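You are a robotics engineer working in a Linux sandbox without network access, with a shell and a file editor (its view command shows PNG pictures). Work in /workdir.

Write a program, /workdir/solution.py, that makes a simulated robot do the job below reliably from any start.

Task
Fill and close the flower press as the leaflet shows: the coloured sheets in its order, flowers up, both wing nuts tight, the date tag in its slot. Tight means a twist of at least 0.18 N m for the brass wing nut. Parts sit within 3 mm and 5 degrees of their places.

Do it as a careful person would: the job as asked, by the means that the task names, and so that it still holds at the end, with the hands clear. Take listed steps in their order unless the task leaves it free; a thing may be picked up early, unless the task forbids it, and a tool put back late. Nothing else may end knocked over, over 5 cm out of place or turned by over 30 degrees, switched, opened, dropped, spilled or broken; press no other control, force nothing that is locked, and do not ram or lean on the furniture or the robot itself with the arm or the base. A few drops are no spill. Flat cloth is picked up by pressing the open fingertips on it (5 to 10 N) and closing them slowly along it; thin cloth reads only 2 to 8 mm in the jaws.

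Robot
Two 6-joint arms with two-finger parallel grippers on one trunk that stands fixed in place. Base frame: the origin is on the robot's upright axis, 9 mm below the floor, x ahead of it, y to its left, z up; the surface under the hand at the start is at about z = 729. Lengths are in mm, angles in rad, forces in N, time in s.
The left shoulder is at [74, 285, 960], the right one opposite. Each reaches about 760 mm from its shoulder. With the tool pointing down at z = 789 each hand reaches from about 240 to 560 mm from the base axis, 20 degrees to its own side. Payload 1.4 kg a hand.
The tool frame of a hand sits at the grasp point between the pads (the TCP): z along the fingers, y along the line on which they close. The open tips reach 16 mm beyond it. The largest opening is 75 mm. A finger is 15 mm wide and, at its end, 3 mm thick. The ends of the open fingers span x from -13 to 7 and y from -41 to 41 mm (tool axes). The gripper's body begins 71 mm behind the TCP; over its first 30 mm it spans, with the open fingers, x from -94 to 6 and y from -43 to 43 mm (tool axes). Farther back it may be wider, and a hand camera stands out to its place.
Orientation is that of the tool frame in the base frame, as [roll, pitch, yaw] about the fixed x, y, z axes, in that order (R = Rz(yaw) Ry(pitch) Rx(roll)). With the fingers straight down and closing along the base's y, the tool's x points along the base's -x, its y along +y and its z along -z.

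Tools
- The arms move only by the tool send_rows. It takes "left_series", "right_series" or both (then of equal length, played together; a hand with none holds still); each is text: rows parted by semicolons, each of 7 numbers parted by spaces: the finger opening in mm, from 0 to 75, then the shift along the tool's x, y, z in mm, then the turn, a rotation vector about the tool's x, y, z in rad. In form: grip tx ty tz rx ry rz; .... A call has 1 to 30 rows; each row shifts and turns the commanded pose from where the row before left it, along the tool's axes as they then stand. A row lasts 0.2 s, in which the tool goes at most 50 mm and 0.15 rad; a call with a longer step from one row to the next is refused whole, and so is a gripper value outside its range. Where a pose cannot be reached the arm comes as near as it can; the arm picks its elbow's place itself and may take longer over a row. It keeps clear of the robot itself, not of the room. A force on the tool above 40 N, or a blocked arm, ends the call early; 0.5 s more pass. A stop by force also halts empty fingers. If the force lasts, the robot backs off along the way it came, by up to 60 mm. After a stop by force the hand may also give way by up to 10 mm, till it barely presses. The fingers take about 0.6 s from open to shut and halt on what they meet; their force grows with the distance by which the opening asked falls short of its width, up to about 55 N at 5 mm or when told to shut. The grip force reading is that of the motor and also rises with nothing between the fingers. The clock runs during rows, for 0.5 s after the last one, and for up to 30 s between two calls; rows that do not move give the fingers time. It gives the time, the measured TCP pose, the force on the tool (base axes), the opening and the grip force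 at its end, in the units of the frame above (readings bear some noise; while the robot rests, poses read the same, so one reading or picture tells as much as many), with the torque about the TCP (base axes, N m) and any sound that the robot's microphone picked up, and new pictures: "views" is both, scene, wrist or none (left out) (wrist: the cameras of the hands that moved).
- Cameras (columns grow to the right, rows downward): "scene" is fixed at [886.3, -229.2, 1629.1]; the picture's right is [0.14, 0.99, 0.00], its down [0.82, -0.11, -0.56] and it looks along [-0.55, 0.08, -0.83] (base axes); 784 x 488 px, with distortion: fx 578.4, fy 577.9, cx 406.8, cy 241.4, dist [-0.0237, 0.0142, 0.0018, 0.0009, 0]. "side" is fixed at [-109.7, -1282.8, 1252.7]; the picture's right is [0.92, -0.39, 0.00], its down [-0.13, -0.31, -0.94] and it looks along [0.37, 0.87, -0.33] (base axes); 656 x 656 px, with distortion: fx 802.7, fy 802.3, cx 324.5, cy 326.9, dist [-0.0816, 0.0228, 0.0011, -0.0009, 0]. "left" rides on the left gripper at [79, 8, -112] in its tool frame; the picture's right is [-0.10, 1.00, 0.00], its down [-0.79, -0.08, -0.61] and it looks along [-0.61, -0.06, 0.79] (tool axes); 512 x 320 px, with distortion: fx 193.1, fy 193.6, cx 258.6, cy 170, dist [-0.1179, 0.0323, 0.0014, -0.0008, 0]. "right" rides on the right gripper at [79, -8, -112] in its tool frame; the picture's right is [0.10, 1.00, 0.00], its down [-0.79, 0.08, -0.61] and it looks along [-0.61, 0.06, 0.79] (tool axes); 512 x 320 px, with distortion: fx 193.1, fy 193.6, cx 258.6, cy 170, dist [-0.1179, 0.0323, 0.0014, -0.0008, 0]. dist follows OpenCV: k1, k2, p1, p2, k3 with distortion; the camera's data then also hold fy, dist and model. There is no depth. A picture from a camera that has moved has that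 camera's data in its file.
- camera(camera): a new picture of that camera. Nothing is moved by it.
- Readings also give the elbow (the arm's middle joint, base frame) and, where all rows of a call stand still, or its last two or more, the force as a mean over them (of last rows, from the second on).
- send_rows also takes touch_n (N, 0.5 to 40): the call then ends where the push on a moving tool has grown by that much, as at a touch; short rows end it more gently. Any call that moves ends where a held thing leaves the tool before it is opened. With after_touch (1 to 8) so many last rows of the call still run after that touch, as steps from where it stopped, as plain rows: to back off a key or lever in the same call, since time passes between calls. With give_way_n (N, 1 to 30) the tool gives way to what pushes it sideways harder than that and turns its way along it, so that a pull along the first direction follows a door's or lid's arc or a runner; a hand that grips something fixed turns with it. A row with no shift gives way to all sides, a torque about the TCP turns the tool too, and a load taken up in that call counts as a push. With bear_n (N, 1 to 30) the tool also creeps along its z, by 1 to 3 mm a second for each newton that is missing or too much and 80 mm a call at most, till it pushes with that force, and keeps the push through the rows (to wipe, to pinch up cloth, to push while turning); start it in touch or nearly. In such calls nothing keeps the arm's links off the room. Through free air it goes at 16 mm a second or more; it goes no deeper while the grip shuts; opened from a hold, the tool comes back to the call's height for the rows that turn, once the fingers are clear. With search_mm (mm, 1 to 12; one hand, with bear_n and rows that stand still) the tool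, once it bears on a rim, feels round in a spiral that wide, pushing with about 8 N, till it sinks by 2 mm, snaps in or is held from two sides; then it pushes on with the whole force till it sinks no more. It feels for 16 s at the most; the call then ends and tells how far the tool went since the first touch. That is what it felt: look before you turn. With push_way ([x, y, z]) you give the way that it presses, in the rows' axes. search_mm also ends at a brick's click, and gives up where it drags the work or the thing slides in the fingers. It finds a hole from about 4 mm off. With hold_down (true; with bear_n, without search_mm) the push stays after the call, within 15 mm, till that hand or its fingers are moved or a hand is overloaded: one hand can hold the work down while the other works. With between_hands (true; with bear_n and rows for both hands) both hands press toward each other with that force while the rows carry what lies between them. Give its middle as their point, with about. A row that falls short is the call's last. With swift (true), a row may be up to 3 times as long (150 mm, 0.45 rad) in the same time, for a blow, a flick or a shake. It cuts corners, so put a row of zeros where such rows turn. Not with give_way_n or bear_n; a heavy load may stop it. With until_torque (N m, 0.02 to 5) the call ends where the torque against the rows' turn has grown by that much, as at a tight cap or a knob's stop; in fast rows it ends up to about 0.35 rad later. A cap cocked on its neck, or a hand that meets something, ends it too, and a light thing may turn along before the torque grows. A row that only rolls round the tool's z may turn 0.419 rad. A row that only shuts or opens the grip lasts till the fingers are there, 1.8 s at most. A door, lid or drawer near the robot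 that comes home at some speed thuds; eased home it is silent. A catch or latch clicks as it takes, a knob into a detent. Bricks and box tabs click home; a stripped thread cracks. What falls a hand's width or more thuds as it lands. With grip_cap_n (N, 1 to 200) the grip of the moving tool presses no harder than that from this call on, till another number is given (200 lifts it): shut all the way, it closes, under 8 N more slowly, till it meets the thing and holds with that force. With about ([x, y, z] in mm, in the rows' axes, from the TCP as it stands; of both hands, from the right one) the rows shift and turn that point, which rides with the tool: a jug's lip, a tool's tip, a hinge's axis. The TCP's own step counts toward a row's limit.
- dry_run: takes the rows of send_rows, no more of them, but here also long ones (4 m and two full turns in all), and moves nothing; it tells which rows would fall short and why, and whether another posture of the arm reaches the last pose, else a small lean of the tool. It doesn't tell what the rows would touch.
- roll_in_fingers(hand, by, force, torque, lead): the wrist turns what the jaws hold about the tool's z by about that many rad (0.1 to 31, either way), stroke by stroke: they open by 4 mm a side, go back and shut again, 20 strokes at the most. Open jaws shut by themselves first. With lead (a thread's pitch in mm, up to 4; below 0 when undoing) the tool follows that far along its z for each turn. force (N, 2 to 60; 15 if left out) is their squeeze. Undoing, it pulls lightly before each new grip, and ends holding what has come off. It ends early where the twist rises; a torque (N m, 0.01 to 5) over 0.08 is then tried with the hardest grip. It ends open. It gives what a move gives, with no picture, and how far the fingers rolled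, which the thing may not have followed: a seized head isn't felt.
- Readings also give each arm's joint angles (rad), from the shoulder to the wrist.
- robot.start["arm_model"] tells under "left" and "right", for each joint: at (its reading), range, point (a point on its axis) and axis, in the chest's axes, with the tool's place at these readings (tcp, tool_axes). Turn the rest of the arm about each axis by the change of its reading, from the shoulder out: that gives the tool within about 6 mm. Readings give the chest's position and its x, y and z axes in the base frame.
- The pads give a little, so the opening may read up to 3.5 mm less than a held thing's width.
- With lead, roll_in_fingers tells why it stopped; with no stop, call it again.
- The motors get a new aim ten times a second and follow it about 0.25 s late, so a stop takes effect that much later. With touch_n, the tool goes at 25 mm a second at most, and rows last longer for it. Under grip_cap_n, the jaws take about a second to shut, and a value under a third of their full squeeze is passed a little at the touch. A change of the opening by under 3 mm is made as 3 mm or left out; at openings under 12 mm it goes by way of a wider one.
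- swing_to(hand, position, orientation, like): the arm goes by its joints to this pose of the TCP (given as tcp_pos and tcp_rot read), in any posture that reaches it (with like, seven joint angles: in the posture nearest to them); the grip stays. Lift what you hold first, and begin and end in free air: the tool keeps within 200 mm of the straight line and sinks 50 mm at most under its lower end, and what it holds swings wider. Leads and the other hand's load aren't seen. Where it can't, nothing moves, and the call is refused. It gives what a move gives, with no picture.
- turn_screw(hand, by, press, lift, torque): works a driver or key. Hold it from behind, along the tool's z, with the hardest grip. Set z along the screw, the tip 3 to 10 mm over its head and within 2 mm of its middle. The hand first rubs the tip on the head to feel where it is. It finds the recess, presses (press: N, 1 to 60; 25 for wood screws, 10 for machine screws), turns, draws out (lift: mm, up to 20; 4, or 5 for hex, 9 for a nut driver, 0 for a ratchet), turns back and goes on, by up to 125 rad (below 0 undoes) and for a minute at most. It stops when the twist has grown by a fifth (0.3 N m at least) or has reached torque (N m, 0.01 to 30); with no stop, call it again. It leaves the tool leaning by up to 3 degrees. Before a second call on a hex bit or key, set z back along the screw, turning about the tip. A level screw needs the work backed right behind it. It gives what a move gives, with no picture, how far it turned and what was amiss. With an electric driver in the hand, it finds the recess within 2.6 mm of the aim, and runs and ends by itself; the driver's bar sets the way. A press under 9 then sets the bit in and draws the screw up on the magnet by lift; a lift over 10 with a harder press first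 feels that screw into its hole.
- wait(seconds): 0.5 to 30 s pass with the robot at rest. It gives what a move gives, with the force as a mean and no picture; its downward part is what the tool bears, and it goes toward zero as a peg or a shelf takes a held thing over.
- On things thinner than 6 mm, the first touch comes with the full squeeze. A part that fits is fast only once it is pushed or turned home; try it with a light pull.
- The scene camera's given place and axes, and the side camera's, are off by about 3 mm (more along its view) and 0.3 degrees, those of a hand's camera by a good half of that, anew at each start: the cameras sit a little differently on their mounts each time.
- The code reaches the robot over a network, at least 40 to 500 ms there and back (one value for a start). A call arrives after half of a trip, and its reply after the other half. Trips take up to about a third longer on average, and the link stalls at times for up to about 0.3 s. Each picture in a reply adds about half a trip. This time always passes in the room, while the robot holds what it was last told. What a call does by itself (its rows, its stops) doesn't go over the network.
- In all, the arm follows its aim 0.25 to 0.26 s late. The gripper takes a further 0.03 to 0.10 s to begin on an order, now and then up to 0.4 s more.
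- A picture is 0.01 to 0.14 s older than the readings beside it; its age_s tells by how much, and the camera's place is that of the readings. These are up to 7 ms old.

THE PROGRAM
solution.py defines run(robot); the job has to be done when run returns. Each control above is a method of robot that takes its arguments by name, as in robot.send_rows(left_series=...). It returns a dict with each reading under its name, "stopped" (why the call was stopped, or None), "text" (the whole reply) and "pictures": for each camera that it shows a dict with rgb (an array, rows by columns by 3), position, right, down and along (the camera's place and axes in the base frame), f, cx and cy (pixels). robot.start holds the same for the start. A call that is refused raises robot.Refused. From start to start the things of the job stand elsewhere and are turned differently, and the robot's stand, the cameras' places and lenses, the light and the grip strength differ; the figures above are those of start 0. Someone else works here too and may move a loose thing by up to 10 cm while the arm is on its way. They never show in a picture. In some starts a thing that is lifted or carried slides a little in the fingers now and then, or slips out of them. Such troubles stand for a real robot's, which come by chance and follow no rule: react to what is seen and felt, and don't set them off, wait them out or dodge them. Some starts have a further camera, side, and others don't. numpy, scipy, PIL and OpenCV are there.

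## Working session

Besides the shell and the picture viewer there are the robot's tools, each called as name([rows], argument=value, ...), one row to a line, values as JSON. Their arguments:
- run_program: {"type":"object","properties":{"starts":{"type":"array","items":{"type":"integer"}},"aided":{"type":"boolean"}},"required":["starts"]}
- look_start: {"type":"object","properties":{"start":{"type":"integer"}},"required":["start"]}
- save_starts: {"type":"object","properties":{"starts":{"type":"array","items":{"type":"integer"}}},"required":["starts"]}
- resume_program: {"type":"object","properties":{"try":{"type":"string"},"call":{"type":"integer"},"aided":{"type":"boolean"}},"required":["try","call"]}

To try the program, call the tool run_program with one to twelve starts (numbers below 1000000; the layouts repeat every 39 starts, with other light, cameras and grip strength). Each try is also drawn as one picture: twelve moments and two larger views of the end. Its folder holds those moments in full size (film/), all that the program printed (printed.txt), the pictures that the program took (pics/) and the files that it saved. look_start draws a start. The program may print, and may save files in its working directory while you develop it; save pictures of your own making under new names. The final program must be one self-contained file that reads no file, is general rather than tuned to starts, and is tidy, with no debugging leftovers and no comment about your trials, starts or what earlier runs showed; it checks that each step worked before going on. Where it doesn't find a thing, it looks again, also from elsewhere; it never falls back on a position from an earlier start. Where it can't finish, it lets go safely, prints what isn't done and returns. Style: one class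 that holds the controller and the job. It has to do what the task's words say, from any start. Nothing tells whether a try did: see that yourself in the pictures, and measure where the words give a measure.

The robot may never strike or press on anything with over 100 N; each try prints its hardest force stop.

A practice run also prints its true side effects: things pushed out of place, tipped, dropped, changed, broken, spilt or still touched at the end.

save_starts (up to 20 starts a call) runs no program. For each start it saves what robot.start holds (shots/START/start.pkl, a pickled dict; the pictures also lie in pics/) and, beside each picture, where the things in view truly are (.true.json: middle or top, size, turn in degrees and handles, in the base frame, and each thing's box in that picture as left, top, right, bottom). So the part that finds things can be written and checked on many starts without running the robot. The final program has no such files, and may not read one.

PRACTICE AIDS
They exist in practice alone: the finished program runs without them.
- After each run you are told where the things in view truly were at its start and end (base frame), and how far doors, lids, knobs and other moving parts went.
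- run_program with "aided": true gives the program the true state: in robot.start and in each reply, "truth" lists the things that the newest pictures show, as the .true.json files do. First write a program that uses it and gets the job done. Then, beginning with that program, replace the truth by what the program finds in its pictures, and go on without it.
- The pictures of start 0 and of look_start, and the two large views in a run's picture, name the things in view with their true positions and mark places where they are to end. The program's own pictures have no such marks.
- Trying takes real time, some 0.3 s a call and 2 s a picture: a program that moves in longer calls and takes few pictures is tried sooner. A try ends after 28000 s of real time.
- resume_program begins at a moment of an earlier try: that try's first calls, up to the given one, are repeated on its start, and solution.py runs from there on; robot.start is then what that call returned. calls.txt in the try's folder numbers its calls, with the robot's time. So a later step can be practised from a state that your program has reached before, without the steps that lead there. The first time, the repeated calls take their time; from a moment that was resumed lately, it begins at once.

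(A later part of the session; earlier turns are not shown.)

```bash
cd /workdir && cat src/a_geom.py src/b_vision.py src/c_kit.py
```

```text
"""Fills and closes the flower press.

All work is planned in the frame of the tray: its origin is under the middle of the press, on the
tray's top, with x away from the robot, y along the press and z up (mm). The arms' readings are too
rough for the fits, so each hand takes its true place from the edges that its camera sees.
"""
from contextlib import contextmanager, suppress
from functools import lru_cache
from itertools import chain, islice, permutations, product, takewhile
from types import SimpleNamespace

import cv2
import numpy as np
from scipy.spatial.transform import Rotation

inv, norm, rad = np.linalg.inv, np.linalg.norm, np.radians
HANDS = ("left", "right")


# ---------------------------------------------------------------- rigid motions

def pose(shift=(0, 0, 0), turn=(0, 0, 0)):
    """A 4 x 4 pose from a shift and a turn (a matrix or a rotation vector)."""
    turn = np.asarray(turn, float)
    out = np.eye(4)
    out[:3, :3] = turn if turn.ndim == 2 else cv2.Rodrigues(turn)[0]
    out[:3, 3] = shift
    return out


def flat(x, y, z, yaw=0.0):
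    return pose((x, y, z), (0, 0, yaw))


def carry(frame, points):
    return np.asarray(points, float) @ frame[:3, :3].T + frame[:3, 3]


def turn_of(frame):
    return Rotation.from_matrix(frame[:3, :3]).as_rotvec()


def yaw_of(frame):
    return np.arctan2(frame[1, 0] - frame[0, 1], frame[0, 0] + frame[1, 1])


def tilt_of(frame):
    return np.arccos(np.clip(frame[2, 2], -1, 1))


def wrap(angle, period=2 * np.pi):
    return (angle + period / 2) % period - period / 2


def gap(goal, now):
    """The shift and the turn, both in the outer axes, that lead from one pose to another."""
    return np.r_[goal[:3, 3] - now[:3, 3], turn_of(goal[:3, :3] @ now[:3, :3].T)]


def nudge(frame, step):
    """A pose shifted, and turned about its own origin, in the outer axes."""
    step = np.r_[step, np.zeros(6 - len(step))]
    return pose(frame[:3, 3] + step[:3], cv2.Rodrigues(step[3:])[0] @ frame[:3, :3])


def raised(frame, height):
    return nudge(frame, (0, 0, height))


def at_height(frame, z):
    return raised(frame, z - frame[2, 3])


def hand_down(place, yaw, pitch=0.0, lean=0.0):
    """A tool pose with the fingers down. At yaw 0 the camera is on the robot's side; pitch turns
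    about the closing line and lowers the camera, lean lowers the finger on the tool's +y side."""
    return pose(place, Rotation.from_euler("ZXY", [yaw, -lean, np.pi - pitch]).as_matrix())


# ---------------------------------------------------------------- arm kinematics

def arm_linkage(model, chest):
    keep = [i for i, axis in enumerate(model["axis"]) if norm(axis) > 0.5]
    axes = np.array(model["axis"], float)[keep] @ chest[:3, :3].T
    tool = pose(model["tcp"], Rotation.from_matrix(np.transpose(model["tool_axes"])).as_matrix())
    return SimpleNamespace(
        keep=keep, axes=axes / norm(axes, axis=1)[:, None], tool=chest @ tool,
        points=carry(chest, np.array(model["point"])[keep]),
        at=np.array(model["at"])[keep], limits=np.array(model["range"])[keep])


def forward(linkage, joints):
    """The tool's pose and the arm's Jacobian at these joint angles."""
    frame, axes, points = np.eye(4), [], []
    for axis, point, angle in zip(linkage.axes, linkage.points, joints - linkage.at):
        axes.append(frame[:3, :3] @ axis)
        points.append(carry(frame, point))
        turn = cv2.Rodrigues(axis * angle)[0]
        frame = frame @ pose(point - turn @ point, turn)
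    frame = frame @ linkage.tool
    return frame, np.c_[np.cross(axes, frame[:3, 3] - points), axes].T


def joints_for(linkage, goal):
    """Joint angles of the elbow-up posture at a tool pose (base frame); out of reach, the arm is
    straight. The three middle axes are parallel and the last two meet in the wrist."""
    axes, points = linkage.axes, linkage.points
    spin = lambda k, angle: cv2.Rodrigues(axes[k] * angle)[0]
    angle = lambda k, a, b: np.arctan2(np.linalg.det([axes[k], a, b]), a @ b - (a @ axes[k]) * (b @ axes[k]))
    whole = goal @ inv(linkage.tool)
    wrist = points[5] + axes[5] * ((points[4] - points[5]) @ axes[5])
    out = carry(whole, wrist) - points[0]
    heading = angle(0, wrist - points[0], out)
    out, turn = spin(0, -heading) @ out + points[0], spin(0, -heading) @ whole[:3, :3]
    aside = np.arcsin(np.clip(axes[1] @ turn @ axes[5], -1, 1)) - np.arcsin(axes[1] @ axes[5])
    aside *= np.sign(np.linalg.det([axes[4], axes[5], axes[1]]))
    pitch = angle(1, spin(4, aside) @ axes[5], turn @ axes[5])
    roll = angle(5, axes[4], spin(4, -aside) @ spin(1, -pitch) @ turn @ axes[4])
    links = np.array([points[2] - points[1], points[3] - points[2],
                      out - spin(1, pitch) @ (wrist - points[3]) - points[1]])
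    upper, fore, span = links - np.outer(links @ axes[1], axes[1])
    bent = angle(1, upper, fore)
    cosine = (span @ span - upper @ upper - fore @ fore) / (2 * norm(upper) * norm(fore))
    elbow = np.sign(bent) * np.arccos(np.clip(cosine, -1, 1)) - bent
    shoulder = angle(1, upper + spin(1, elbow) @ fore, span)
    middle = np.array([shoulder, elbow, pitch - shoulder - elbow]) * np.sign(axes[1:4] @ axes[1])
    return wrap(linkage.at + np.r_[heading, middle, aside, roll])


# ---------------------------------------------------------------- pictures and edges

# Pictures are balanced so that the tray is of this grey; colours are given relative to it.
GREY = 60.0
COLOURS = {"wood": (1.53, 1.11, 0.8), "pale": (1.58, 1.29, 1.03), "yellow": (1.67, 1.48, 0.9),
           "green": (1.28, 1.51, 1.2), "pink": (1.76, 1.22, 1.51), "blue": (1.23, 1.42, 1.85),
           "red": (0.87, 0.32, 0.31), "brass": (1.02, 0.77, 0.31), "light": (1.5, 1.5, 1.5), "dark": (0.3, 0.3, 0.3)}


def view_of(picture):
    rgb = np.asarray(picture["rgb"], np.float32)
    free = np.zeros(rgb.shape[:2], np.float32)
    free[4:-4, 4:-4] = 1
    axes = np.transpose([picture["right"], picture["down"], picture["along"]])
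    return SimpleNamespace(
        smooth=cv2.GaussianBlur(rgb, (0, 0), 0.7), free=free,
        pose=pose(picture["position"], Rotation.from_matrix(axes).as_matrix()),
        focal=np.array([picture["f"], picture.get("fy", picture["f"])]),
        centre=np.array([picture["cx"], picture["cy"]]),
        lens=np.array(picture.get("dist", np.zeros(5)), float))


def project(view, points):
    """Pixels of points; those behind the camera or far to its side go off the picture."""
    local = (np.asarray(points, float) - view.pose[:3, 3]) @ view.pose[:3, :3]
    depth = np.maximum(local[..., 2], np.hypot(local[..., 0], local[..., 1]) / 2.6 + 1e-6)
    x, y = local[..., 0] / depth, local[..., 1] / depth
    k1, k2, p1, p2, k3 = view.lens
    r = x * x + y * y
    gain = 1 + r * (k1 + r * (k2 + r * k3))
    return np.stack([x * gain + 2 * p1 * x * y + p2 * (r + 2 * x * x),
                     y * gain + p1 * (r + 2 * y * y) + 2 * p2 * x * y], -1) * view.focal + view.centre


def on_level(view, pixels, z):
    """Where the rays through these pixels meet the level z."""
    matrix = np.array([[view.focal[0], 0, view.centre[0]], [0, view.focal[1], view.centre[1]], [0, 0, 1]])
    plain = cv2.undistortPointsIter(np.reshape(pixels, (-1, 1, 2)).astype(float), matrix, view.lens,
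                                    None, None, (cv2.TERM_CRITERIA_COUNT, 20, 0))[:, 0]
    rays = np.c_[plain, np.ones(len(plain))] @ view.pose[:3, :3].T
    return view.pose[:3, 3] + rays * (z - view.pose[2, 3]) / np.minimum(rays[:, 2:], -1e-3)


def sample(image, pixels):
    shape = pixels.shape[:-1]
    grid = np.clip(pixels, -9, 9999).astype(np.float32).reshape(shape[0], -1, 2)
    return cv2.remap(image, grid, None, cv2.INTER_LINEAR).reshape(shape + image.shape[2:])


def hue_distance(colours, wanted):
    return norm((colours + 2) / (colours.sum(-1, keepdims=True) + 6) - wanted / wanted.sum(-1, keepdims=True), axis=-1)


def edge_line(points, colour, side=0.0, face=(0, 0, 1), step=4.0, trim=1.5):
    """Samples along the rim of a face, which lies to the left of the line. A row holds the place,
    the tangent, the outward way, the colour and the height of the wall under the rim."""
    points, rows = np.asarray(points, float), []
    for a, b in zip(points[:-1], points[1:]):
        length = norm(b - a)
        along = (b - a) / length
        count = max(1, int((length - 2 * trim) / step + 0.437))
        for s in trim + (np.arange(count) + 0.5) / count * (length - 2 * trim):
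            rows.append(np.r_[a + along * s, along, np.cross(along, face), COLOURS[colour], side])
    return np.array(rows)


def level_line(points, z, colour, side=0.0, **spacing):
    return edge_line([(x, y, z) for x, y in points], colour, side, **spacing)


def rectangle(x0, x1, y0, y1):
    return [(x1, y0), (x1, y1), (x0, y1), (x0, y0), (x1, y0)]


def circle(radius, count, x=0.0, y=0.0):
    angles = np.linspace(0, 2 * np.pi, count + 1)
    return np.c_[np.cos(angles), np.sin(angles)] * radius / np.cos(np.pi / count) + (x, y)


def carry_edges(frame, edges):
    out = edges.copy()
    out[:, :9] = (edges[:, :9].reshape(-1, 3) @ frame[:3, :3].T).reshape(-1, 9)
    out[:, :3] += frame[:3, 3]
    return out


def outline(view, frame, pieces, colour):
    """Edge samples along the outline of convex bodies as this camera sees them."""
    corners = [carry(frame, piece) for piece in pieces]
    pixels = [project(view, points).astype(np.float32) for points in corners]
    orders = [cv2.convexHull(p, clockwise=True, returnPoints=False)[:, 0] for p in pixels]
    toward = view.pose[:3, 3] - frame[:3, 3]
    lines = []
    for k, order in enumerate(orders):
        edges = edge_line(corners[k][np.r_[order, order[0]]], colour, face=toward / norm(toward), step=1.5, trim=0)
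        others = [pixels[j][orders[j]] for j in range(len(pieces)) if j != k]
        lines.append(edges[[all(cv2.pointPolygonTest(hull, tuple(beside), True) < -0.5 for hull in others)
                            for beside in project(view, edges[:, :3] + edges[:, 6:9])]])
    return np.vstack(lines)


def window(view, marks, place, size):
    """A small picture of the marks around a place, and the view that goes with it."""
    scale = 36 * ((place - view.pose[:3, 3]) @ view.pose[:3, 2]) / (size * view.focal[0])
    offset = 32 - scale * project(view, place)
    zoomed = SimpleNamespace(pose=view.pose, lens=view.lens, focal=view.focal * scale, centre=view.centre * scale + offset)
    return zoomed, cv2.warpAffine(marks, np.c_[np.eye(2) * scale, offset], (64, 64))


def covered(view, marks, frame, pieces):
    """The sum of the marks under the silhouette of convex bodies."""
    mask = np.zeros(marks.shape, np.uint8)
    for piece in pieces:
        corners = np.clip(project(view, carry(frame, piece)) * 16, -1e5, 1e5).astype(np.int32)
        cv2.fillConvexPoly(mask, cv2.convexHull(corners), 1, shift=4)
    return (marks * mask).sum()


def hidden_by(eye, points, frame, low, high):
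    """Which points a box hides from the eye."""
    start = carry(inv(frame), eye)
    ray = carry(inv(frame), points) - start + 1e-9
    a, b = (low - start) / ray, (high - start) / ray
    enter, leave = np.minimum(a, b).max(1), np.maximum(a, b).min(1)
    return (enter < leave) & (enter < 1) & (leave > 0)


def edge_pixels(view, edges):
    """Pixels and outward normals of edge samples, how far each is to be trusted, and its flow: the
    pixels that it goes along its normal for each mm along x, y and z."""
    pixels = project(view, edges[:, :3])
    slope = np.stack([project(view, edges[:, :3] + 0.01 * axis) - pixels for axis in np.eye(3)], 2) * 100
    along = np.einsum("nij,nj->ni", slope, edges[:, 3:6])
    length = norm(along, axis=1) + 1e-9
    normals = along[:, ::-1] * (1, -1) / length[:, None]
    normals *= np.sign(np.einsum("ni,nij,nj->n", normals, slope, edges[:, 6:9]))[:, None]
    flow = np.einsum("ni,nij->nj", normals, slope)
    wall = np.clip(-flow[:, 2] * edges[:, 12], 0, 3)
    trust = (sample(view.free, pixels) > 0.99) * np.minimum(length, 1) / (1 + wall ** 2)
    return pixels, normals, trust, flow


def edge_slopes(view, edges, pixels, normals, offsets):
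    """How sharply each sample's colour ends, at offsets half a pixel apart along its normal."""
    offsets = np.r_[offsets[0] - 0.5, offsets, offsets[-1] + 0.5]
    line = pixels[:, None] + offsets[:, None] * normals[:, None]
    across = (normals[:, ::-1] * (1, -1))[:, None]
    colours = sum(sample(view.smooth, line + k * across) for k in (-1.2, 0, 1.2)) / 3
    change, wanted = colours[:, :-2] - colours[:, 2:], edges[:, None, 9:12]
    fading = (change * (wanted - 0.9)).sum(2) / norm(wanted - 0.9, axis=2)
    hue = hue_distance(colours, wanted)
    slopes = np.minimum(norm(change, axis=2), 2 * np.maximum(fading, (hue[:, 2:] - hue[:, :-2]) * colours[:, 1:-1].sum(2)))
    # Shiny brass is bright or dark by turns, but always yellower than what lies behind it.
    return np.where((wanted == COLOURS["brass"]).all(2), change @ (0.1, 0.6, -1), slopes)


def edge_offsets(view, edges, pixels, normals, reach):
    """The offset and the strength (0 to 1) of the best edge near each sample."""
    offsets = np.arange(-reach - 0.5, reach + 0.51, 0.5)
    slopes = edge_slopes(view, edges, pixels, normals, offsets)
    before, here, after = slopes[:, :-2], slopes[:, 1:-1], slopes[:, 2:]
    score = here * ((here >= before) & (here > after)) * np.exp(-0.5 * (offsets[1:-1] / reach) ** 2)
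    best = np.arange(len(edges)), score.argmax(1)
    bend = np.minimum(before[best] - 2 * here[best] + after[best], -1e-6)
    fine = np.clip(0.25 * (before[best] - after[best]) / bend, -0.5, 0.5)
    return offsets[best[1] + 1] + fine, np.clip((score[best] - 2) / 6, 0, 1)


def about(pivot, step):
    """The motion that turns about a pivot and shifts."""
    return pose(np.add(pivot, step[:3]), step[3:6]) @ pose(np.negative(pivot))


def fit_edges(sights, pivot, spread, reaches=(6, 4, 2.5, 2, 2), start=np.zeros(6)):
    """Moves edges rigidly onto what (view, edges) pairs show. spread holds the standard deviations,
    or the covariance, of the shift and of the turn about the pivot."""
    spread = np.asarray(spread, float)
    prior = np.eye(7) / 0.1 ** 2
    prior[:6, :6] = inv(spread) if spread.ndim == 2 else np.diag(spread ** -2)
    state = np.r_[start, 0.0]  # The last entry is how far blur swells all outlines, in pixels.
    for reach in reaches:
        motion, parts = about(pivot, state), []
        for view, edges in sights:
            if len(edges):
                edges = carry_edges(motion, edges)
                pixels, normals, trust, flow = edge_pixels(view, edges)
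                offset, strength = edge_offsets(view, edges, pixels + state[6] * normals, normals, reach)
                lever = edges[:, :3] - pivot - state[:3]
                parts.append(np.c_[flow, np.cross(lever, flow), np.ones(len(flow)), offset, strength, trust])
        rows = np.vstack(parts + [np.zeros((1, 10))])
        jacobian, (offset, strength, trust) = rows[:, :7], rows[:, 7:].T
< truncated lines 321-327 >
...p.linalg.solve(information + prior, jacobian.T @ (weight * offset) - prior @ state)
        state = state + step
    found = (trust * (strength > 0.1) * (abs(offset - jacobian @ step) < 1)).sum()
    return SimpleNamespace(step=state[:6], motion=about(pivot, state), found=found, seen=trust.sum(),
                           share=found / max(trust.sum(), 1e-6), swell=state[6],
                           covariance=inv(information + prior)[:6, :6])


def best_start(sights, pivot, steps, reach):
    """Of some small steps, the one that lays the edges best onto the picture's."""
    score = np.zeros(len(steps))
    offsets = np.arange(-reach, reach + 0.1, 0.5)
    for view, edges in sights:
        pixels, normals, trust, flow = edge_pixels(view, edges)
        use = np.flatnonzero(trust > 0)
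        use = use[::len(use) // 400 + 1]
        if len(use):
            slopes = np.clip(edge_slopes(view, edges[use], pixels[use], normals[use], offsets) - 2, 0, 8)
            slopes = cv2.GaussianBlur(slopes, (21, 1), 4)
            slopes[:, [0, -1]] = 0
            jacobian = np.c_[flow[use], np.cross(edges[use, :3] - pivot, flow[use])]
            index = np.clip(2 * (jacobian @ steps.T + reach) + 0.5, 0, len(offsets) - 1).astype(int)
            score += np.take_along_axis(slopes, index, 1).sum(0)
    return steps[score.argmax()]


# ---------------------------------------------------------------- shapes of the kit and the hand

RAIL_TOP, BASE_TOP, STUD_TOP, STUD_Y, TABLE = 10.0, 14.0, 74.3, 78.0, -9.0
TABLE_NEAR, TRAY_NEAR, TRAY_FAR = -210.0, -178.0, 201.0
RACK_X, RACK_Y, PEG_X = (-123.0, -33.0, 57.0, 147.0), 245.0, -113.0
THREAD_START, THREAD_PITCH, SLOT_DEPTH = 62.5, 1.0, 9.0
TAG_HOLDER = np.array([(PEG_X - 9, -24, 0), (PEG_X + 9, 24, 9.9)])
SIZES = {"spacer": (52, 180, 4), "sheet": (52, 180, 1.8), "top": (60, 200, 12), "base": (60, 200, BASE_TOP),
         "washer": (22, 22, 3), "nut": (13, 31, 15), "tag": (4, 34, 50)}
PLATES = ("spacer", "sheet", "top")
SHEET_COLOURS = ("yellow", "green", "pink", "blue")


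def part_edges(kind, colour):
    z = SIZES[kind][2]
    if kind in ("spacer", "sheet"):
        end = np.array([(26, -90), (26, 90), (3.5, 90), (3.5, 74.5), (-3.5, 74.5), (-3.5, 90), (-26, 90)])
        return np.vstack([level_line(side * end, z + 0.6, colour, z) for side in (1, -1)])
    if kind == "top":
        holes = [level_line(circle(3.4, 10, 0, y)[::-1], z, colour, trim=0) for y in (STUD_Y, -STUD_Y)]
        return np.vstack(holes + [level_line(rectangle(-30, 30, -100, 100), z, colour, z, trim=7),
                                  level_line(rectangle(-2.6, 2.6, -17.6, 17.6)[::-1], z, colour)])
    if kind == "base":
        return np.vstack([level_line([(30 * s, -66 * s), (30 * s, 66 * s)], z, colour, z) for s in (1, -1)])
    return np.zeros((0, 13))


def part_pieces(kind):
    """A part as the corners of convex bodies."""
    turned = lambda *rings: np.array([(x, y, z) for radius, z in rings for x, y in circle(radius, 24)[1:]])
    upright = lambda shape, half: np.array([(x, y, z) for y, z in shape for x in (-half, half)])
    if kind == "nut":
        wing = np.array([(6, 0.3), (12, 4.4), (15.2, 8.7), (15.1, 12.8), (13.4, 15), (10, 15), (6.9, 11.4), (4.8, 7.2)])
        return [turned((6.05, 0), (5.35, 7.9)), upright(wing, 1), upright(wing * (-1, 1), 1)]
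    if kind == "washer":
        return [turned((10.9, 0), (10.9, 3))]
    if kind == "tag":
        return [upright([(side * y, z) for y, z in ((17, 0), (17, 42), (9, 50)) for side in (1, -1)], 2)]
    x, y, z = SIZES[kind]
    return [box_points((-x / 2, -y / 2, 0), (x / 2, y / 2, z), 500)]


def new_part(kind, colour, frame, state="loose"):
    """A part's origin is the middle of its underside. It is loose, held, placed or lost."""
    half, pieces = np.array(SIZES[kind]) * (0.5, 0.5, 0), part_pieces(kind)
    low, high = -half, half + (0, 0, SIZES[kind][2])
    skin = box_points(low, high, 5) if kind in PLATES else np.vstack(
        [piece * k + piece.mean(0) * (1 - k) for piece in pieces for k in (1, 0.5)])
    return SimpleNamespace(
        kind=kind, colour=colour, name=f"{colour} sheet" if kind == "sheet" else kind, pose=frame, state=state,
        edges=part_edges(kind, colour), pieces=pieces, skin=skin, low=low, high=high, relaid=False)


def middle_of(part):
    return carry(part.pose, (part.low + part.high) / 2)


def corners_of(part, frame=None):
    return carry(part.pose if frame is None else frame, np.vstack(part.pieces))


def tray_boxes():
    """The table, the tray and what is fixed to it, as the low and high corners of boxes."""
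    boxes = [((TABLE_NEAR, -900, -60), (900, 900, TABLE)), ((TRAY_NEAR, -360, -20), (TRAY_FAR, 360, 0)), TAG_HOLDER]
    halves = [((TRAY_NEAR, 348, 0), (TRAY_FAR, 360, 16)), ((-38.3, 70.5, 0), (38.3, 108.3, 8)),
              ((-118, 50, 0), (-108, 60, 9)), ((-3, STUD_Y - 3, 0), (3, STUD_Y + 3, STUD_TOP))]
    halves += [((near, y - 4, 0), (far, y + 4, RAIL_TOP))
               for near, far, y in ((57, 198, 50), (-160, 184, RACK_Y - 50), (-160, 184, RACK_Y + 50))]
    return np.sort(np.vstack([boxes, halves, np.multiply(halves, (1, -1, 1))]), axis=1)


def box_distance(points, low, high):
    """The distance of points from a box, below zero inside it."""
    beyond = np.maximum(low - points, points - high)
    return norm(np.maximum(beyond, 0), axis=-1) + np.minimum(beyond.max(-1), 0)


def tray_edges():
    """What is fixed to the tray: its rims, the rails, the cradle of the press, the tag's holder."""
    lines = [level_line(rectangle(-122, -104, -24, 24), 10, "pale", 10),
             level_line([(TRAY_NEAR, 340), (TRAY_NEAR, -340)], 0, "light", 9, step=5),
             level_line([(TRAY_FAR, -340), (TRAY_FAR, 340)], 0, "light", 9, step=5)]
    cradle = np.array([(31, 70.5), (38.3, 70.5), (38.3, 108.3), (-38.3, 108.3), (-38.3, 70.5), (-31, 70.5)])
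    for side in (1, -1):
        lines.append(level_line(side * cradle, 8, "pale", 8))
        lines.append(level_line(side * np.array([(-165, 348), (165, 348)]), 16, "pink", 16, step=6))
        lines.append(level_line(side * np.array([(165, 360), (-165, 360)]), 16, "pink", 16, step=6))
        for near, far, y in ((-160, 184, -RACK_Y), (57, 195, 0), (-160, 184, RACK_Y)):
            y += 50 * side
            lines.append(level_line(rectangle(near, far, y - 4, y + 4), RAIL_TOP, "pale", 10))
    return np.vstack(lines)


FINGER_Z = (15, 8, 0, -10, -20, -30, -40, -50)
FINGER_THICKNESS = (1.9, 3.4, 4.85, 6.45, 9.95, 14.2, 18.3, 22.3)
FINGER_BACK = (-4.2, -10.6, -17.4, -24, -32, -48, -63, -82)
FINGER_FRONT, FINGER_TIP = 8.2, 16.0


def finger_edges(opening):
    """The fingers' outline as their own camera sees it (tool frame)."""
    lines = []
    for side in (1, -1):
        outer = [(FINGER_FRONT, side * (opening / 2 + t), z) for z, t in zip(FINGER_Z, FINGER_THICKNESS)]
        inner = [(x, side * (opening / 2 + 0.14), z) for z, x in zip(FINGER_Z[:4], FINGER_BACK)]
        lines.append(edge_line(outer, "dark", face=(-side, 0, 0), step=2, trim=0))
        if opening > 20:
            lines.append(edge_line(inner, "dark", face=(0, -1, 0), step=4, trim=0))
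    return np.vstack(lines)


def finger_points(opening, side):
    """Corners of one finger (tool frame)."""
    rows = zip((FINGER_TIP,) + FINGER_Z[1:] + (-66,), FINGER_THICKNESS + (23,), FINGER_BACK + (-94,))
    return np.array([(x, side * (opening / 2 + y), z) for z, thickness, back in rows
                     for x in (7.2, back) for y in (0, thickness)])


def box_points(low, high, step):
    axes = [np.linspace(a, b, int(np.ceil((b - a) / step)) + 1) for a, b in zip(low, high)]
    return np.stack(np.meshgrid(*axes, indexing="ij"), -1).reshape(-1, 3)


@lru_cache
def hand_points(opening):
    """Points all over a hand (tool frame), and the room that each of them should have."""
    points = [box_points((-94, -46, -101), (8, 46, -71), 6), box_points((-80, -38, -240), (-5, 38, -101), 20),
              box_points((0, -12, -132), (74, 12, -112), 8), box_points((70, -22, -138), (102, 22, -104), 6)]
    for z in np.r_[FINGER_TIP:0:-2, 0:-66:-5]:
        thickness, back = (np.interp(-z, np.negative(FINGER_Z + (-56,)), sizes)
                           for sizes in (FINGER_THICKNESS + (23,), FINGER_BACK + (-94,)))
        finger = box_points((back, opening / 2, z), (7, opening / 2 + thickness, z), 2.5 if z > 0 else 5)
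        points += [finger, finger * (1, -1, 1)]
    points = np.vstack(points)
    return points, 0.3 + 0.05 * (FINGER_TIP - points[:, 2]).clip(0, 130)


def grip_pose(point, yaw, pitch, lean, under):
    """The tool pose whose pads are centred on a point, with their lowest corner so far under it."""
    pad = np.array([(7, -14), (7, FINGER_TIP), (-3.5, FINGER_TIP), (-17.4, 0)])
    heights = -pad @ (np.sin(pitch), np.cos(pitch))
    first = heights.argmin()
    ends = [[np.interp(heights[first] + under, heights[first::way] + 1e-6 * np.arange(len(pad[first::way])), c)
             for c in pad[first::way].T] for way in (1, -1)]
    x, z = np.mean(ends, 0)
    return hand_down(point, yaw, pitch, lean) @ pose((-x, 0, -z))


def hull_of(view, points):
    return cv2.convexHull(np.clip(project(view, points), -2000, 2000).round().astype(np.int32))


def blank(view, points, margin=3):
    """Marks what a convex body covers as not to be looked at."""
    hull = hull_of(view, points)
    cv2.fillConvexPoly(view.free, hull, 0)
    if margin:
        cv2.polylines(view.free, [hull], True, 0, 2 * margin)


def blank_hand(view, tool, opening, margin=3):
    for side in (1, -1):
        corners = carry(tool, finger_points(opening, side))
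        for first in range(0, len(corners) - 4, 4):
            blank(view, corners[first:first + 8], margin)
    blank(view, carry(tool, box_points((-94, -62, -105), (8, 62, -66), 40)), margin)


def bare_tray():
    points = box_points((-170, -340, 0), (195, 340, 0), 7)
    x, y = points[:, 0], abs(points[:, 1])
    return points[((y > 115) & (y < 148)) | ((x < -48) & (y < 148)) | (x < -160) | (x > 185)]


def balance(view, points=bare_tray(), grey=None):
    """Scales the colours so that the bare tray, where it is seen most steeply, is of the standard
    grey. Returns the colour that it had; the given one stands in if too little tray is in view."""
    pixels = project(view, points[np.argsort(norm(points - view.pose[:3, 3], axis=1))])
    colours = sample(view.smooth, pixels)[sample(view.free, pixels) > 0.99]
    if len(colours) > (25 if grey is None else 250):
        grey = np.median(colours[:max(250, len(colours) // 2)], 0)
    elif grey is None:
        grey = np.median(view.smooth, (0, 1))
    view.smooth = view.smooth * (GREY / np.maximum(grey, 3)).astype(np.float32)
    return grey


def likeness(rgb, colour):
    """How much each pixel is of a colour's hue and at least about as vivid, from 0 to 1."""
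    tint = lambda colours: (colours + 1) / (colours.sum(-1, keepdims=True) + 3) - 1 / 3
    seen, wanted = tint(rgb), tint(np.float32(COLOURS[colour]) * GREY)
    vivid = np.maximum(seen @ wanted / (wanted @ wanted), 0)
    off = norm(seen - vivid[..., None] * wanted, axis=-1) / (0.013 + 0.06 * vivid * norm(wanted))
    return np.exp(-0.5 * off ** 2) * np.clip(4 * (vivid - 0.55), 0, 1)


def plan_of(view, low, high, z, step):
    """The picture as seen from straight above, on the level z: colours, what is in view, places."""
    x, y = np.meshgrid(np.arange(low[0], high[0], step), np.arange(low[1], high[1], step), indexing="ij")
    places = np.stack([x, y, np.full(x.shape, z)], -1)
    pixels = project(view, places)
    return sample(view.smooth, pixels), sample(view.free, pixels) > 0.99, places


def rack_places():
    """Where the kit's flat parts are laid out: (kind, pose)."""
    places = [(kind, x, y) for x in RACK_X for kind, y in (("spacer", RACK_Y), ("sheet", -RACK_Y))]
    return [(kind, flat(x, y, RAIL_TOP)) for kind, x, y in places + [("spacer", 85, 0), ("top", 167, 0)]]


def colour_on(view, frame, z):
    """How much a plate at this pose looks like wood and like each of the sheets."""
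    pixels = project(view, carry(frame, box_points((-20, -70, z), (20, 70, z), 5)))
    colours, free = sample(view.smooth, pixels), sample(view.free, pixels)
    return np.array([(likeness(colours, name) * free).mean() for name in ("wood",) + SHEET_COLOURS])


def name_plates(views):
    """The plates on the racks, with each sheet's colour as the views show it."""
    sheets = [frame for kind, frame in rack_places() if kind == "sheet"]
    votes = np.array([sum(colour_on(view, frame, 3)[1:] for view in views) for frame in sheets])
    order = max(permutations(range(4)), key=lambda order: votes[range(4), order].sum())
    return [new_part("sheet", SHEET_COLOURS[k], frame) for k, frame in zip(order, sheets)] + [
        new_part(kind, "wood", frame) for kind, frame in rack_places() if kind != "sheet"]


def find_tray(picture, level):
    """The tray's pose in the base frame from one fixed camera, and how many edges bear it out."""
    view, step = view_of(picture), 5.0
    colours, free, places = plan_of(view, (-100, -750), (950, 700), level + RAIL_TOP, step)
    middle = free & (abs(places[..., 0] - 450) < 250) & (abs(places[..., 1]) < 400)
    if middle.sum() < 100:
        return None, 0
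    grey = np.median(colours[middle] / (colours[middle].mean(1, keepdims=True) + 1), 0)
    colours = colours * (GREY / grey / np.median(colours[middle])).astype(np.float32)
    tint = norm(colours - colours.mean(2, keepdims=True), axis=2) + 0.3 * colours.mean(2)
    blur = lambda image: cv2.GaussianBlur(image.astype(np.float32), (0, 0), 5)
    tint = np.clip(tint - blur(tint * free) / (blur(free) + 1e-3), -8, 8) * free
    plates = rack_places() + [("base", flat(0, 0, 0))]
    guesses = []
    for yaw in rad(np.arange(-30, 31, 2)):
        pattern = np.zeros((121, 161), np.float32)
        for kind, frame in plates:
            corners = np.array(SIZES[kind]) / 2 * [(1, 1, 0), (1, -1, 0), (-1, -1, 0), (-1, 1, 0)]
            corners = carry(flat(0, 0, 0, yaw) @ frame, corners)[:, 1::-1] / step + (80, 60)
            cv2.fillConvexPoly(pattern, corners.round().astype(np.int32), 1)
        score = cv2.matchTemplate(tint.astype(np.float32), pattern - blur(pattern), cv2.TM_CCORR)
        row, column = np.unravel_index(score.argmax(), score.shape)
        guesses.append((score.max(), flat(*places[row + 60, column + 80, :2], level, yaw)))
    tray = max(guesses, key=lambda guess: guess[0])[1]
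    view.pose = inv(tray) @ view.pose
    balance(view)
    names = ("wood",) + SHEET_COLOURS
    edges = [carry_edges(frame, part_edges(kind, names[colour_on(view, frame, 3).argmax()]))
             for kind, frame in plates]
    fit = fit_edges([(view, np.vstack(edges + [tray_edges()]))], np.zeros(3),
                    (15, 15, 15, 1e-4, 1e-4, 0.05), (6, 6, 4, 2.5, 2, 2))
    return tray @ fit.motion, fit.found * (fit.share > 0.4)
```

```bash
cd /workdir && cat src/d_ctrl.py; sed -n 190,204p src/b_vision.py
```

```text
# ---------------------------------------------------------------- the controller and the job

TABLE_HEIGHT = 730.0
SAFE_Z = 118.0
# Where a loose part can be: on or beside the tray, or on the press.
WORK_AREAS = np.array([[(-225, -400, -20), (320, 400, 28)], [(-40, -110, 0), (40, 110, 90)]])
SLIDING = (3, 3, 0.01, 1e-4, 1e-4, 0.1)
WINGS_OPEN = 44.0
TIGHT_READING = 0.35  # N m; the wrist's own friction makes up to 0.1 of it.
TUCKED = (-0.45, 1.2, 1.48, 1.57, 0.0)
# The beam that carries the arms, from the chest, and the leaflet's leaning board behind the tray.
BEAM = np.array([(-300, -600, -165), (165, 600, -107)])
LEAFLET = pose((228, 0, TABLE), (0, 0.45, 0))
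# Standard deviations of what a hand's true pose has beyond its reading: the joints' zeros, an offset
# of the tool, an offset of the whole arm, sag with reach, and a rest that changes as the arm moves.
ERROR_SPREAD = np.r_[0.02, 0.02, 0.03, 0.05, 0.05, 0.05, [2] * 3, [0.02] * 3, [6] * 3, [0.01] * 3,
                     [0.01] * 3, [0.9] * 3, [0.006] * 3]
GRIP_FORCE = {"sheet": 5, "spacer": 7, "top": 30, "washer": 20, "nut": 20, "tag": 40}
LEAFLET_ORDER = ("spacer", "pink sheet", "spacer", "yellow sheet", "spacer", "blue sheet", "spacer",
                 "green sheet", "spacer", "top", "washer", "washer", "nut", "nut", "tag")


class FlowerPress:
    """A step that fails raises RuntimeError; it is then planned anew from what the cameras show."""

    def __init__(self, robot):
        self.robot, self.reply = robot, robot.start
        self.random = np.random.default_rng(1)
        self.chest = pose(robot.start["chest position"], np.transpose(robot.start["chest axes"]))
        self.fixed_cameras = [name for name in robot.start["pictures"] if name not in HANDS]
        self.tray = flat(450, 0, TABLE_HEIGHT)  # Until the tray is found, this serves only to park the arms.
        self.fixed, self.boxes = tray_edges(), tray_boxes()
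        self.parts, self.stack_top, self.todo = [], BASE_TOP, list(LEAFLET_ORDER)
        self.arms = [self.new_arm(name) for name in HANDS]

    def new_arm(self, name):
        start = self.robot.start
        arm = SimpleNamespace(
            name=name, side=1 if name == "left" else -1, linkage=arm_linkage(start["arm_model"][name], self.chest),
            error=np.zeros(len(ERROR_SPREAD)), doubt=np.diag(ERROR_SPREAD ** 2), joints=None,
            lead=np.zeros(6), held=None, hold=None, width=0, origin=None, grey=None, parked=False)
        self.take_readings(arm)
        arm.aim, arm.grip = arm.read, min(arm.opening, 75.0)
        arm.told_mount = arm.mount = inv(arm.read) @ view_of(start["pictures"][name]).pose
        return arm

    # ------------------------------------------------------------ where a hand truly is

    def take_readings(self, arm):
        reading = lambda key: np.array(self.reply[f"{arm.name}_{key}"], float)
        arm.read = pose(reading("tcp_pos"), Rotation.from_euler("xyz", reading("tcp_rot")).as_matrix())
        arm.opening, arm.force, arm.torque = float(reading("opening")), reading("contact_force"), reading("torque")
        joints = reading("joint angles")[arm.linkage.keep]
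        if arm.joints is not None:
            keep = np.ones(len(arm.error))
            keep[-6:] = np.exp(-np.sqrt(norm(joints - arm.joints) / 0.4))
            arm.error = arm.error * keep
            arm.doubt = arm.doubt * np.outer(keep, keep) + np.diag((1 - keep ** 2) * ERROR_SPREAD ** 2)
        arm.joints = joints

    def error_map(self, arm, joints):
        """How each of the arm's error terms shifts and turns the tool (tray axes)."""
        tool, jacobian = forward(arm.linkage, joints)
        whole = np.eye(6)
        whole[:3, 3:] = np.cross(np.eye(3), tool[:3, 3] - self.tray[:3, 3]).T
        reach = norm((tool[:3, 3] - arm.linkage.points[0])[:2]) / 200 - 2
        terms = np.c_[jacobian, np.kron(np.eye(2), tool[:3, :3]), whole, jacobian[:, 1:4] * reach]
        return np.c_[np.kron(np.eye(2), self.tray[:3, :3].T) @ terms, np.eye(6)]

    def where(self, arm):
        return nudge(inv(self.tray) @ arm.read, self.error_map(arm, arm.joints) @ arm.error)

    def reading_for(self, arm, goal):
        """The reading (base frame) at which the tool truly is at the goal."""
        return self.tray @ nudge(goal, -self.error_map(arm, joints_for(arm.linkage, self.tray @ goal)) @ arm.error)

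    def shoulder(self, arm):
        return carry(inv(self.tray), arm.linkage.points[0])

    # ------------------------------------------------------------ where a hand can go

    def margin(self, arm, tool, opening=75):
        """How far (rad) the arm is from its limits at this pose; below zero if it can't get there."""
        def joint_margin(reading):
            joints, (low, high) = joints_for(arm.linkage, reading), arm.linkage.limits.T
            return min((joints - low).min(), (high - joints).min(), (joints[2] - 0.45) / 3)

        if joint_margin(self.tray @ tool) < -0.2:
            return -1.0
        reading = self.reading_for(arm, tool)
        for frame, wanted in ((reading, 4), (self.tray @ tool, 0)):
            if frame[0, 3] < BEAM[1, 0] + 220:
                points = carry(inv(self.chest) @ frame, hand_points(round(opening))[0])
                if box_distance(points, *BEAM).min() < wanted:
                    return -1.0
        return joint_margin(reading)

    def room(self, points, but=None):
        """The distance from each point to the nearest thing."""
        bodies = [(np.eye(4), low, high) for low, high in self.boxes] + [
            (part.pose, part.low, part.high) for part in self.parts
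            if part is not but and part.state in ("loose", "placed")]
        room = np.minimum(-carry(inv(LEAFLET), points)[:, 0], 440 - points[:, 1])
        near = points[:, 2] < STUD_TOP + 15
        for frame, low, high in bodies:
            room[near] = np.minimum(room[near], box_distance(carry(inv(frame), points[near]), low, high))
        return room

    def clear(self, tool, opening, but=None):
        points, wanted = hand_points(round(opening))
        points = carry(tool, points)
        tips = points[wanted < 1]
        beside = np.vstack([tips + (x, y, 0) for x, y in product((-1.2, 1.2), repeat=2)])
        return self.room(beside, but).min() > 0.2 and (self.room(points, but) > wanted).all()

    def way_out(self, arm, tool, opening):
        """Stations from this pose up to where the hand is over everything, or None. The way bends
        toward the shoulder where reach is short, and away from it under the robot's beam."""
        level = SAFE_Z + (30 if arm.held and arm.held.kind == "tag" else 0)
        inward = self.shoulder(arm)[:2] - tool[:2, 3]
        if carry(self.tray, tool[:3, 3])[0] < BEAM[1, 0] + 190:
            bends = [(x, 0) for x in (0, 20, 40, 60, 90, 120)]
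        else:
            bends = [d * inward / norm(inward) for d in (0, 15, 30, 50)]
        lifted = at_height(tool, max(tool[2, 3], min(tool[2, 3] + 20, 65)))
        for bend in bends:
            top = at_height(nudge(tool, bend), max(level, tool[2, 3]))
            stations = [nudge(lifted, np.multiply(bend, 0.1)), at_height(top, max(lifted[2, 3], 65)), top]
            between = at_height(top, (stations[1][2, 3] + top[2, 3]) / 2)
            if all(self.margin(arm, station, opening) > 0.01 for station in (top, between, stations[1])):
                return stations
        return None

    # ------------------------------------------------------------ motion

    def send(self, arm, aims, grip=None, **options):
        """Plays a row for each aim (base frame). Returns why it stopped or fell short, or None."""
        grips = np.broadcast_to(np.clip(arm.grip if grip is None else grip, 0, 75), len(aims))
        steps = [(aim, opening) for start, end, opening in zip([arm.aim] + aims, aims, grips)
                 for aim in self.line(start, end, 245, 0.74)]
        for first in range(0, len(steps), 30):
            rows, aim = [], arm.aim
            for goal, opening in steps[first:first + 30]:
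                step, aim = inv(aim) @ goal, goal
                rows.append(" ".join(f"{v:.5f}" for v in (opening, *step[:3, 3], *turn_of(step))))
            self.reply = self.robot.send_rows(**{f"{arm.name}_series": "; ".join(rows)}, **options)
            self.take_readings(arm)
            arm.aim, arm.grip = aim, float(opening)
            stopped = self.reply["stopped"] or ("out of reach" in self.reply["text"] and "out of reach")
            if stopped:
                arm.aim, arm.lead = arm.read, np.zeros(6)
                if arm.held and "left the tool" in stopped:
                    self.part_with(arm)
                return stopped
        return None

    def part_with(self, arm):
        part, arm.held = arm.held, None
        part.pose, part.state = self.where(arm) @ arm.hold, "lost"

    def go(self, arm, aims, grip=None, **options):
        stopped = self.send(arm, aims, grip, **options)
        if stopped:
            raise RuntimeError(f"the {arm.name} arm didn't finish a move ({stopped})")

    @staticmethod
    def line(start, end, speed, turn_speed=0.6):
        step = gap(end, start)
        count = int(max(norm(step[:3]) / speed, norm(step[3:]) / turn_speed) / 0.2) + 1
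        return [nudge(start, step * (k + 1) / count) for k in range(count)]

    @staticmethod
    def sweep(arm, start, end, speed):
        """Aims between two readings, along which the joints turn evenly and the tool doesn't dip."""
        ends = [joints_for(arm.linkage, reading) for reading in (start, end)]
        way = [forward(arm.linkage, joints)[0] for joints in np.linspace(*ends, 9)]
        longest = max(max(norm(s[:3]) / speed, norm(s[3:]) / 0.7) for s in map(gap, way[1:], way))
        way = [forward(arm.linkage, joints)[0] for joints in np.linspace(*ends, int(40 * longest) + 2)[1:-1]]
        return [at_height(aim, max(aim[2, 3], min(start[2, 3], end[2, 3]))) for aim in way] + [end]

    def rising(self, arm):
        now, aims = self.where(arm), [arm.aim]
        stations = self.way_out(arm, now, arm.opening) or [at_height(now, max(now[2, 3], SAFE_Z))]
        for station, speed in zip(stations, (70, 150, 150)):
            if norm(gap(station, now)) > 3:
                aims += self.line(aims[-1], nudge(self.reading_for(arm, station), arm.lead), speed)
        return aims[1:] or aims

    def landing(self, arm, goal):
        """Aims that come down on the goal with every joint turning the same way each time, so that
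        friction and play leave the hand behind its aim by nearly the same amount: its lead."""
        aim = nudge(self.reading_for(arm, goal), arm.lead)
        aside = nudge(raised(aim, 10), forward(arm.linkage, joints_for(arm.linkage, aim))[1] @ (0.016, 0, 0, 0, 0.02, 0.03))
        return [aside, aside] + [raised(aim, z) for z in (9, 6, 3, 0, 0, 0)]

    def arrive(self, arm, aims, grip, gain):
        self.go(arm, aims, grip)
        view = self.look(arm)
        arm.lead += gain * (gap(arm.aim, arm.read) - arm.lead)
        return view

    def land(self, arm, goal, gain=0.5):
        """Comes down on a goal nearby and looks."""
        aims = self.landing(arm, goal)
        return self.arrive(arm, self.line(arm.aim, aims[0], 80)[:-1] + aims, None, gain)

    def travel(self, arm, goal, grip=None):
        """Goes up, over everything on the tray and down to the goal, and looks."""
        for other in self.arms:
            if other is not arm:
                self.park(other)
        aims, speed = self.rising(arm), 150 if arm.held else 220
        grips, opening = [arm.grip] * len(aims), arm.opening if grip is None else grip
        stations = self.way_out(arm, goal, opening) or [at_height(goal, max(goal[2, 3], SAFE_Z))] * 3
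        middle, top = (nudge(self.reading_for(arm, station), arm.lead) for station in stations[1:])
        level = arm.held and arm.held.kind in PLATES and norm(gap(top, aims[-1])[3:]) < 1
        aims += self.line(aims[-1], top, speed) if level else self.sweep(arm, aims[-1], top, speed)
        down = self.landing(arm, goal)
        aims += self.line(top, middle, 130) + self.line(middle, down[0], 130) + down[1:]
        grips += [arm.grip if grip is None else grip] * (len(aims) - len(grips))
        arm.parked = False
        return self.arrive(arm, aims, grips, 1.0)

    def shift(self, arm, step, speed=25, **options):
        """Moves the aim by a step in the tray's axes."""
        now = self.where(arm)
        end = nudge(arm.aim, gap(self.reading_for(arm, nudge(now, step)), self.reading_for(arm, now)))
        self.go(arm, self.line(arm.aim, end, speed) + [end] * 3, **options)

    def set_grip(self, arm, opening, force=200):
        """Opens or shuts the fingers and waits till they rest."""
        self.go(arm, [arm.aim] * (1 if opening else 3), opening, grip_cap_n=force)
        for _ in range(6):
            before = arm.opening
            if abs(before - opening) < 2 or (not opening and self.reply[f"{arm.name}_grasp_force"] > min(0.8 * force, 30)):
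                break
            self.go(arm, [arm.aim] * 2)
            if abs(arm.opening - before) < 0.4:
                break

    def park(self, arm):
        """Draws the arm up over its shoulder, where it is clear of the table and of the other arm."""
        if not arm.parked:
            aims = self.rising(arm)
            tucked = lambda heading: forward(arm.linkage, np.r_[heading, TUCKED])[0]
            aims += self.sweep(arm, aims[-1], tucked(joints_for(arm.linkage, aims[-1])[0]), 235)
            x, y, _ = carry(self.tray, (TRAY_NEAR, 330 * arm.side, 0)) - arm.linkage.points[0]
            self.go(arm, aims + self.sweep(arm, aims[-1], tucked(np.arctan2(y, x) * arm.linkage.axes[0, 2]), 235))
            arm.parked = True
                lever = edges[:, :3] - pivot - state[:3]
                parts.append(np.c_[flow, np.cross(lever, flow), np.ones(len(flow)), offset, strength, trust])
        rows = np.vstack(parts + [np.zeros((1, 10))])
        jacobian, (offset, strength, trust) = rows[:, :7], rows[:, 7:].T
        step = np.zeros(7)
        for k in range(8):
            width = max(0.8, 0.6 * reach * 0.8 ** k)
            weight = trust * strength / (1 + ((offset - jacobian @ step) / width) ** 2) ** 2
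            weight /= max(0.5, reach / 4) ** 2
            information = jacobian.T @ (jacobian * weight[:, None])
            step = np.linalg.solve(information + prior, jacobian.T @ (weight * offset) - prior @ state)
        state = state + step
    found = (trust * (strength > 0.1) * (abs(offset - jacobian @ step) < 1)).sum()
    return SimpleNamespace(step=state[:6], motion=about(pivot, state), found=found, seen=trust.sum(),
                           share=found / max(trust.sum(), 1e-6), swell=state[6],
```

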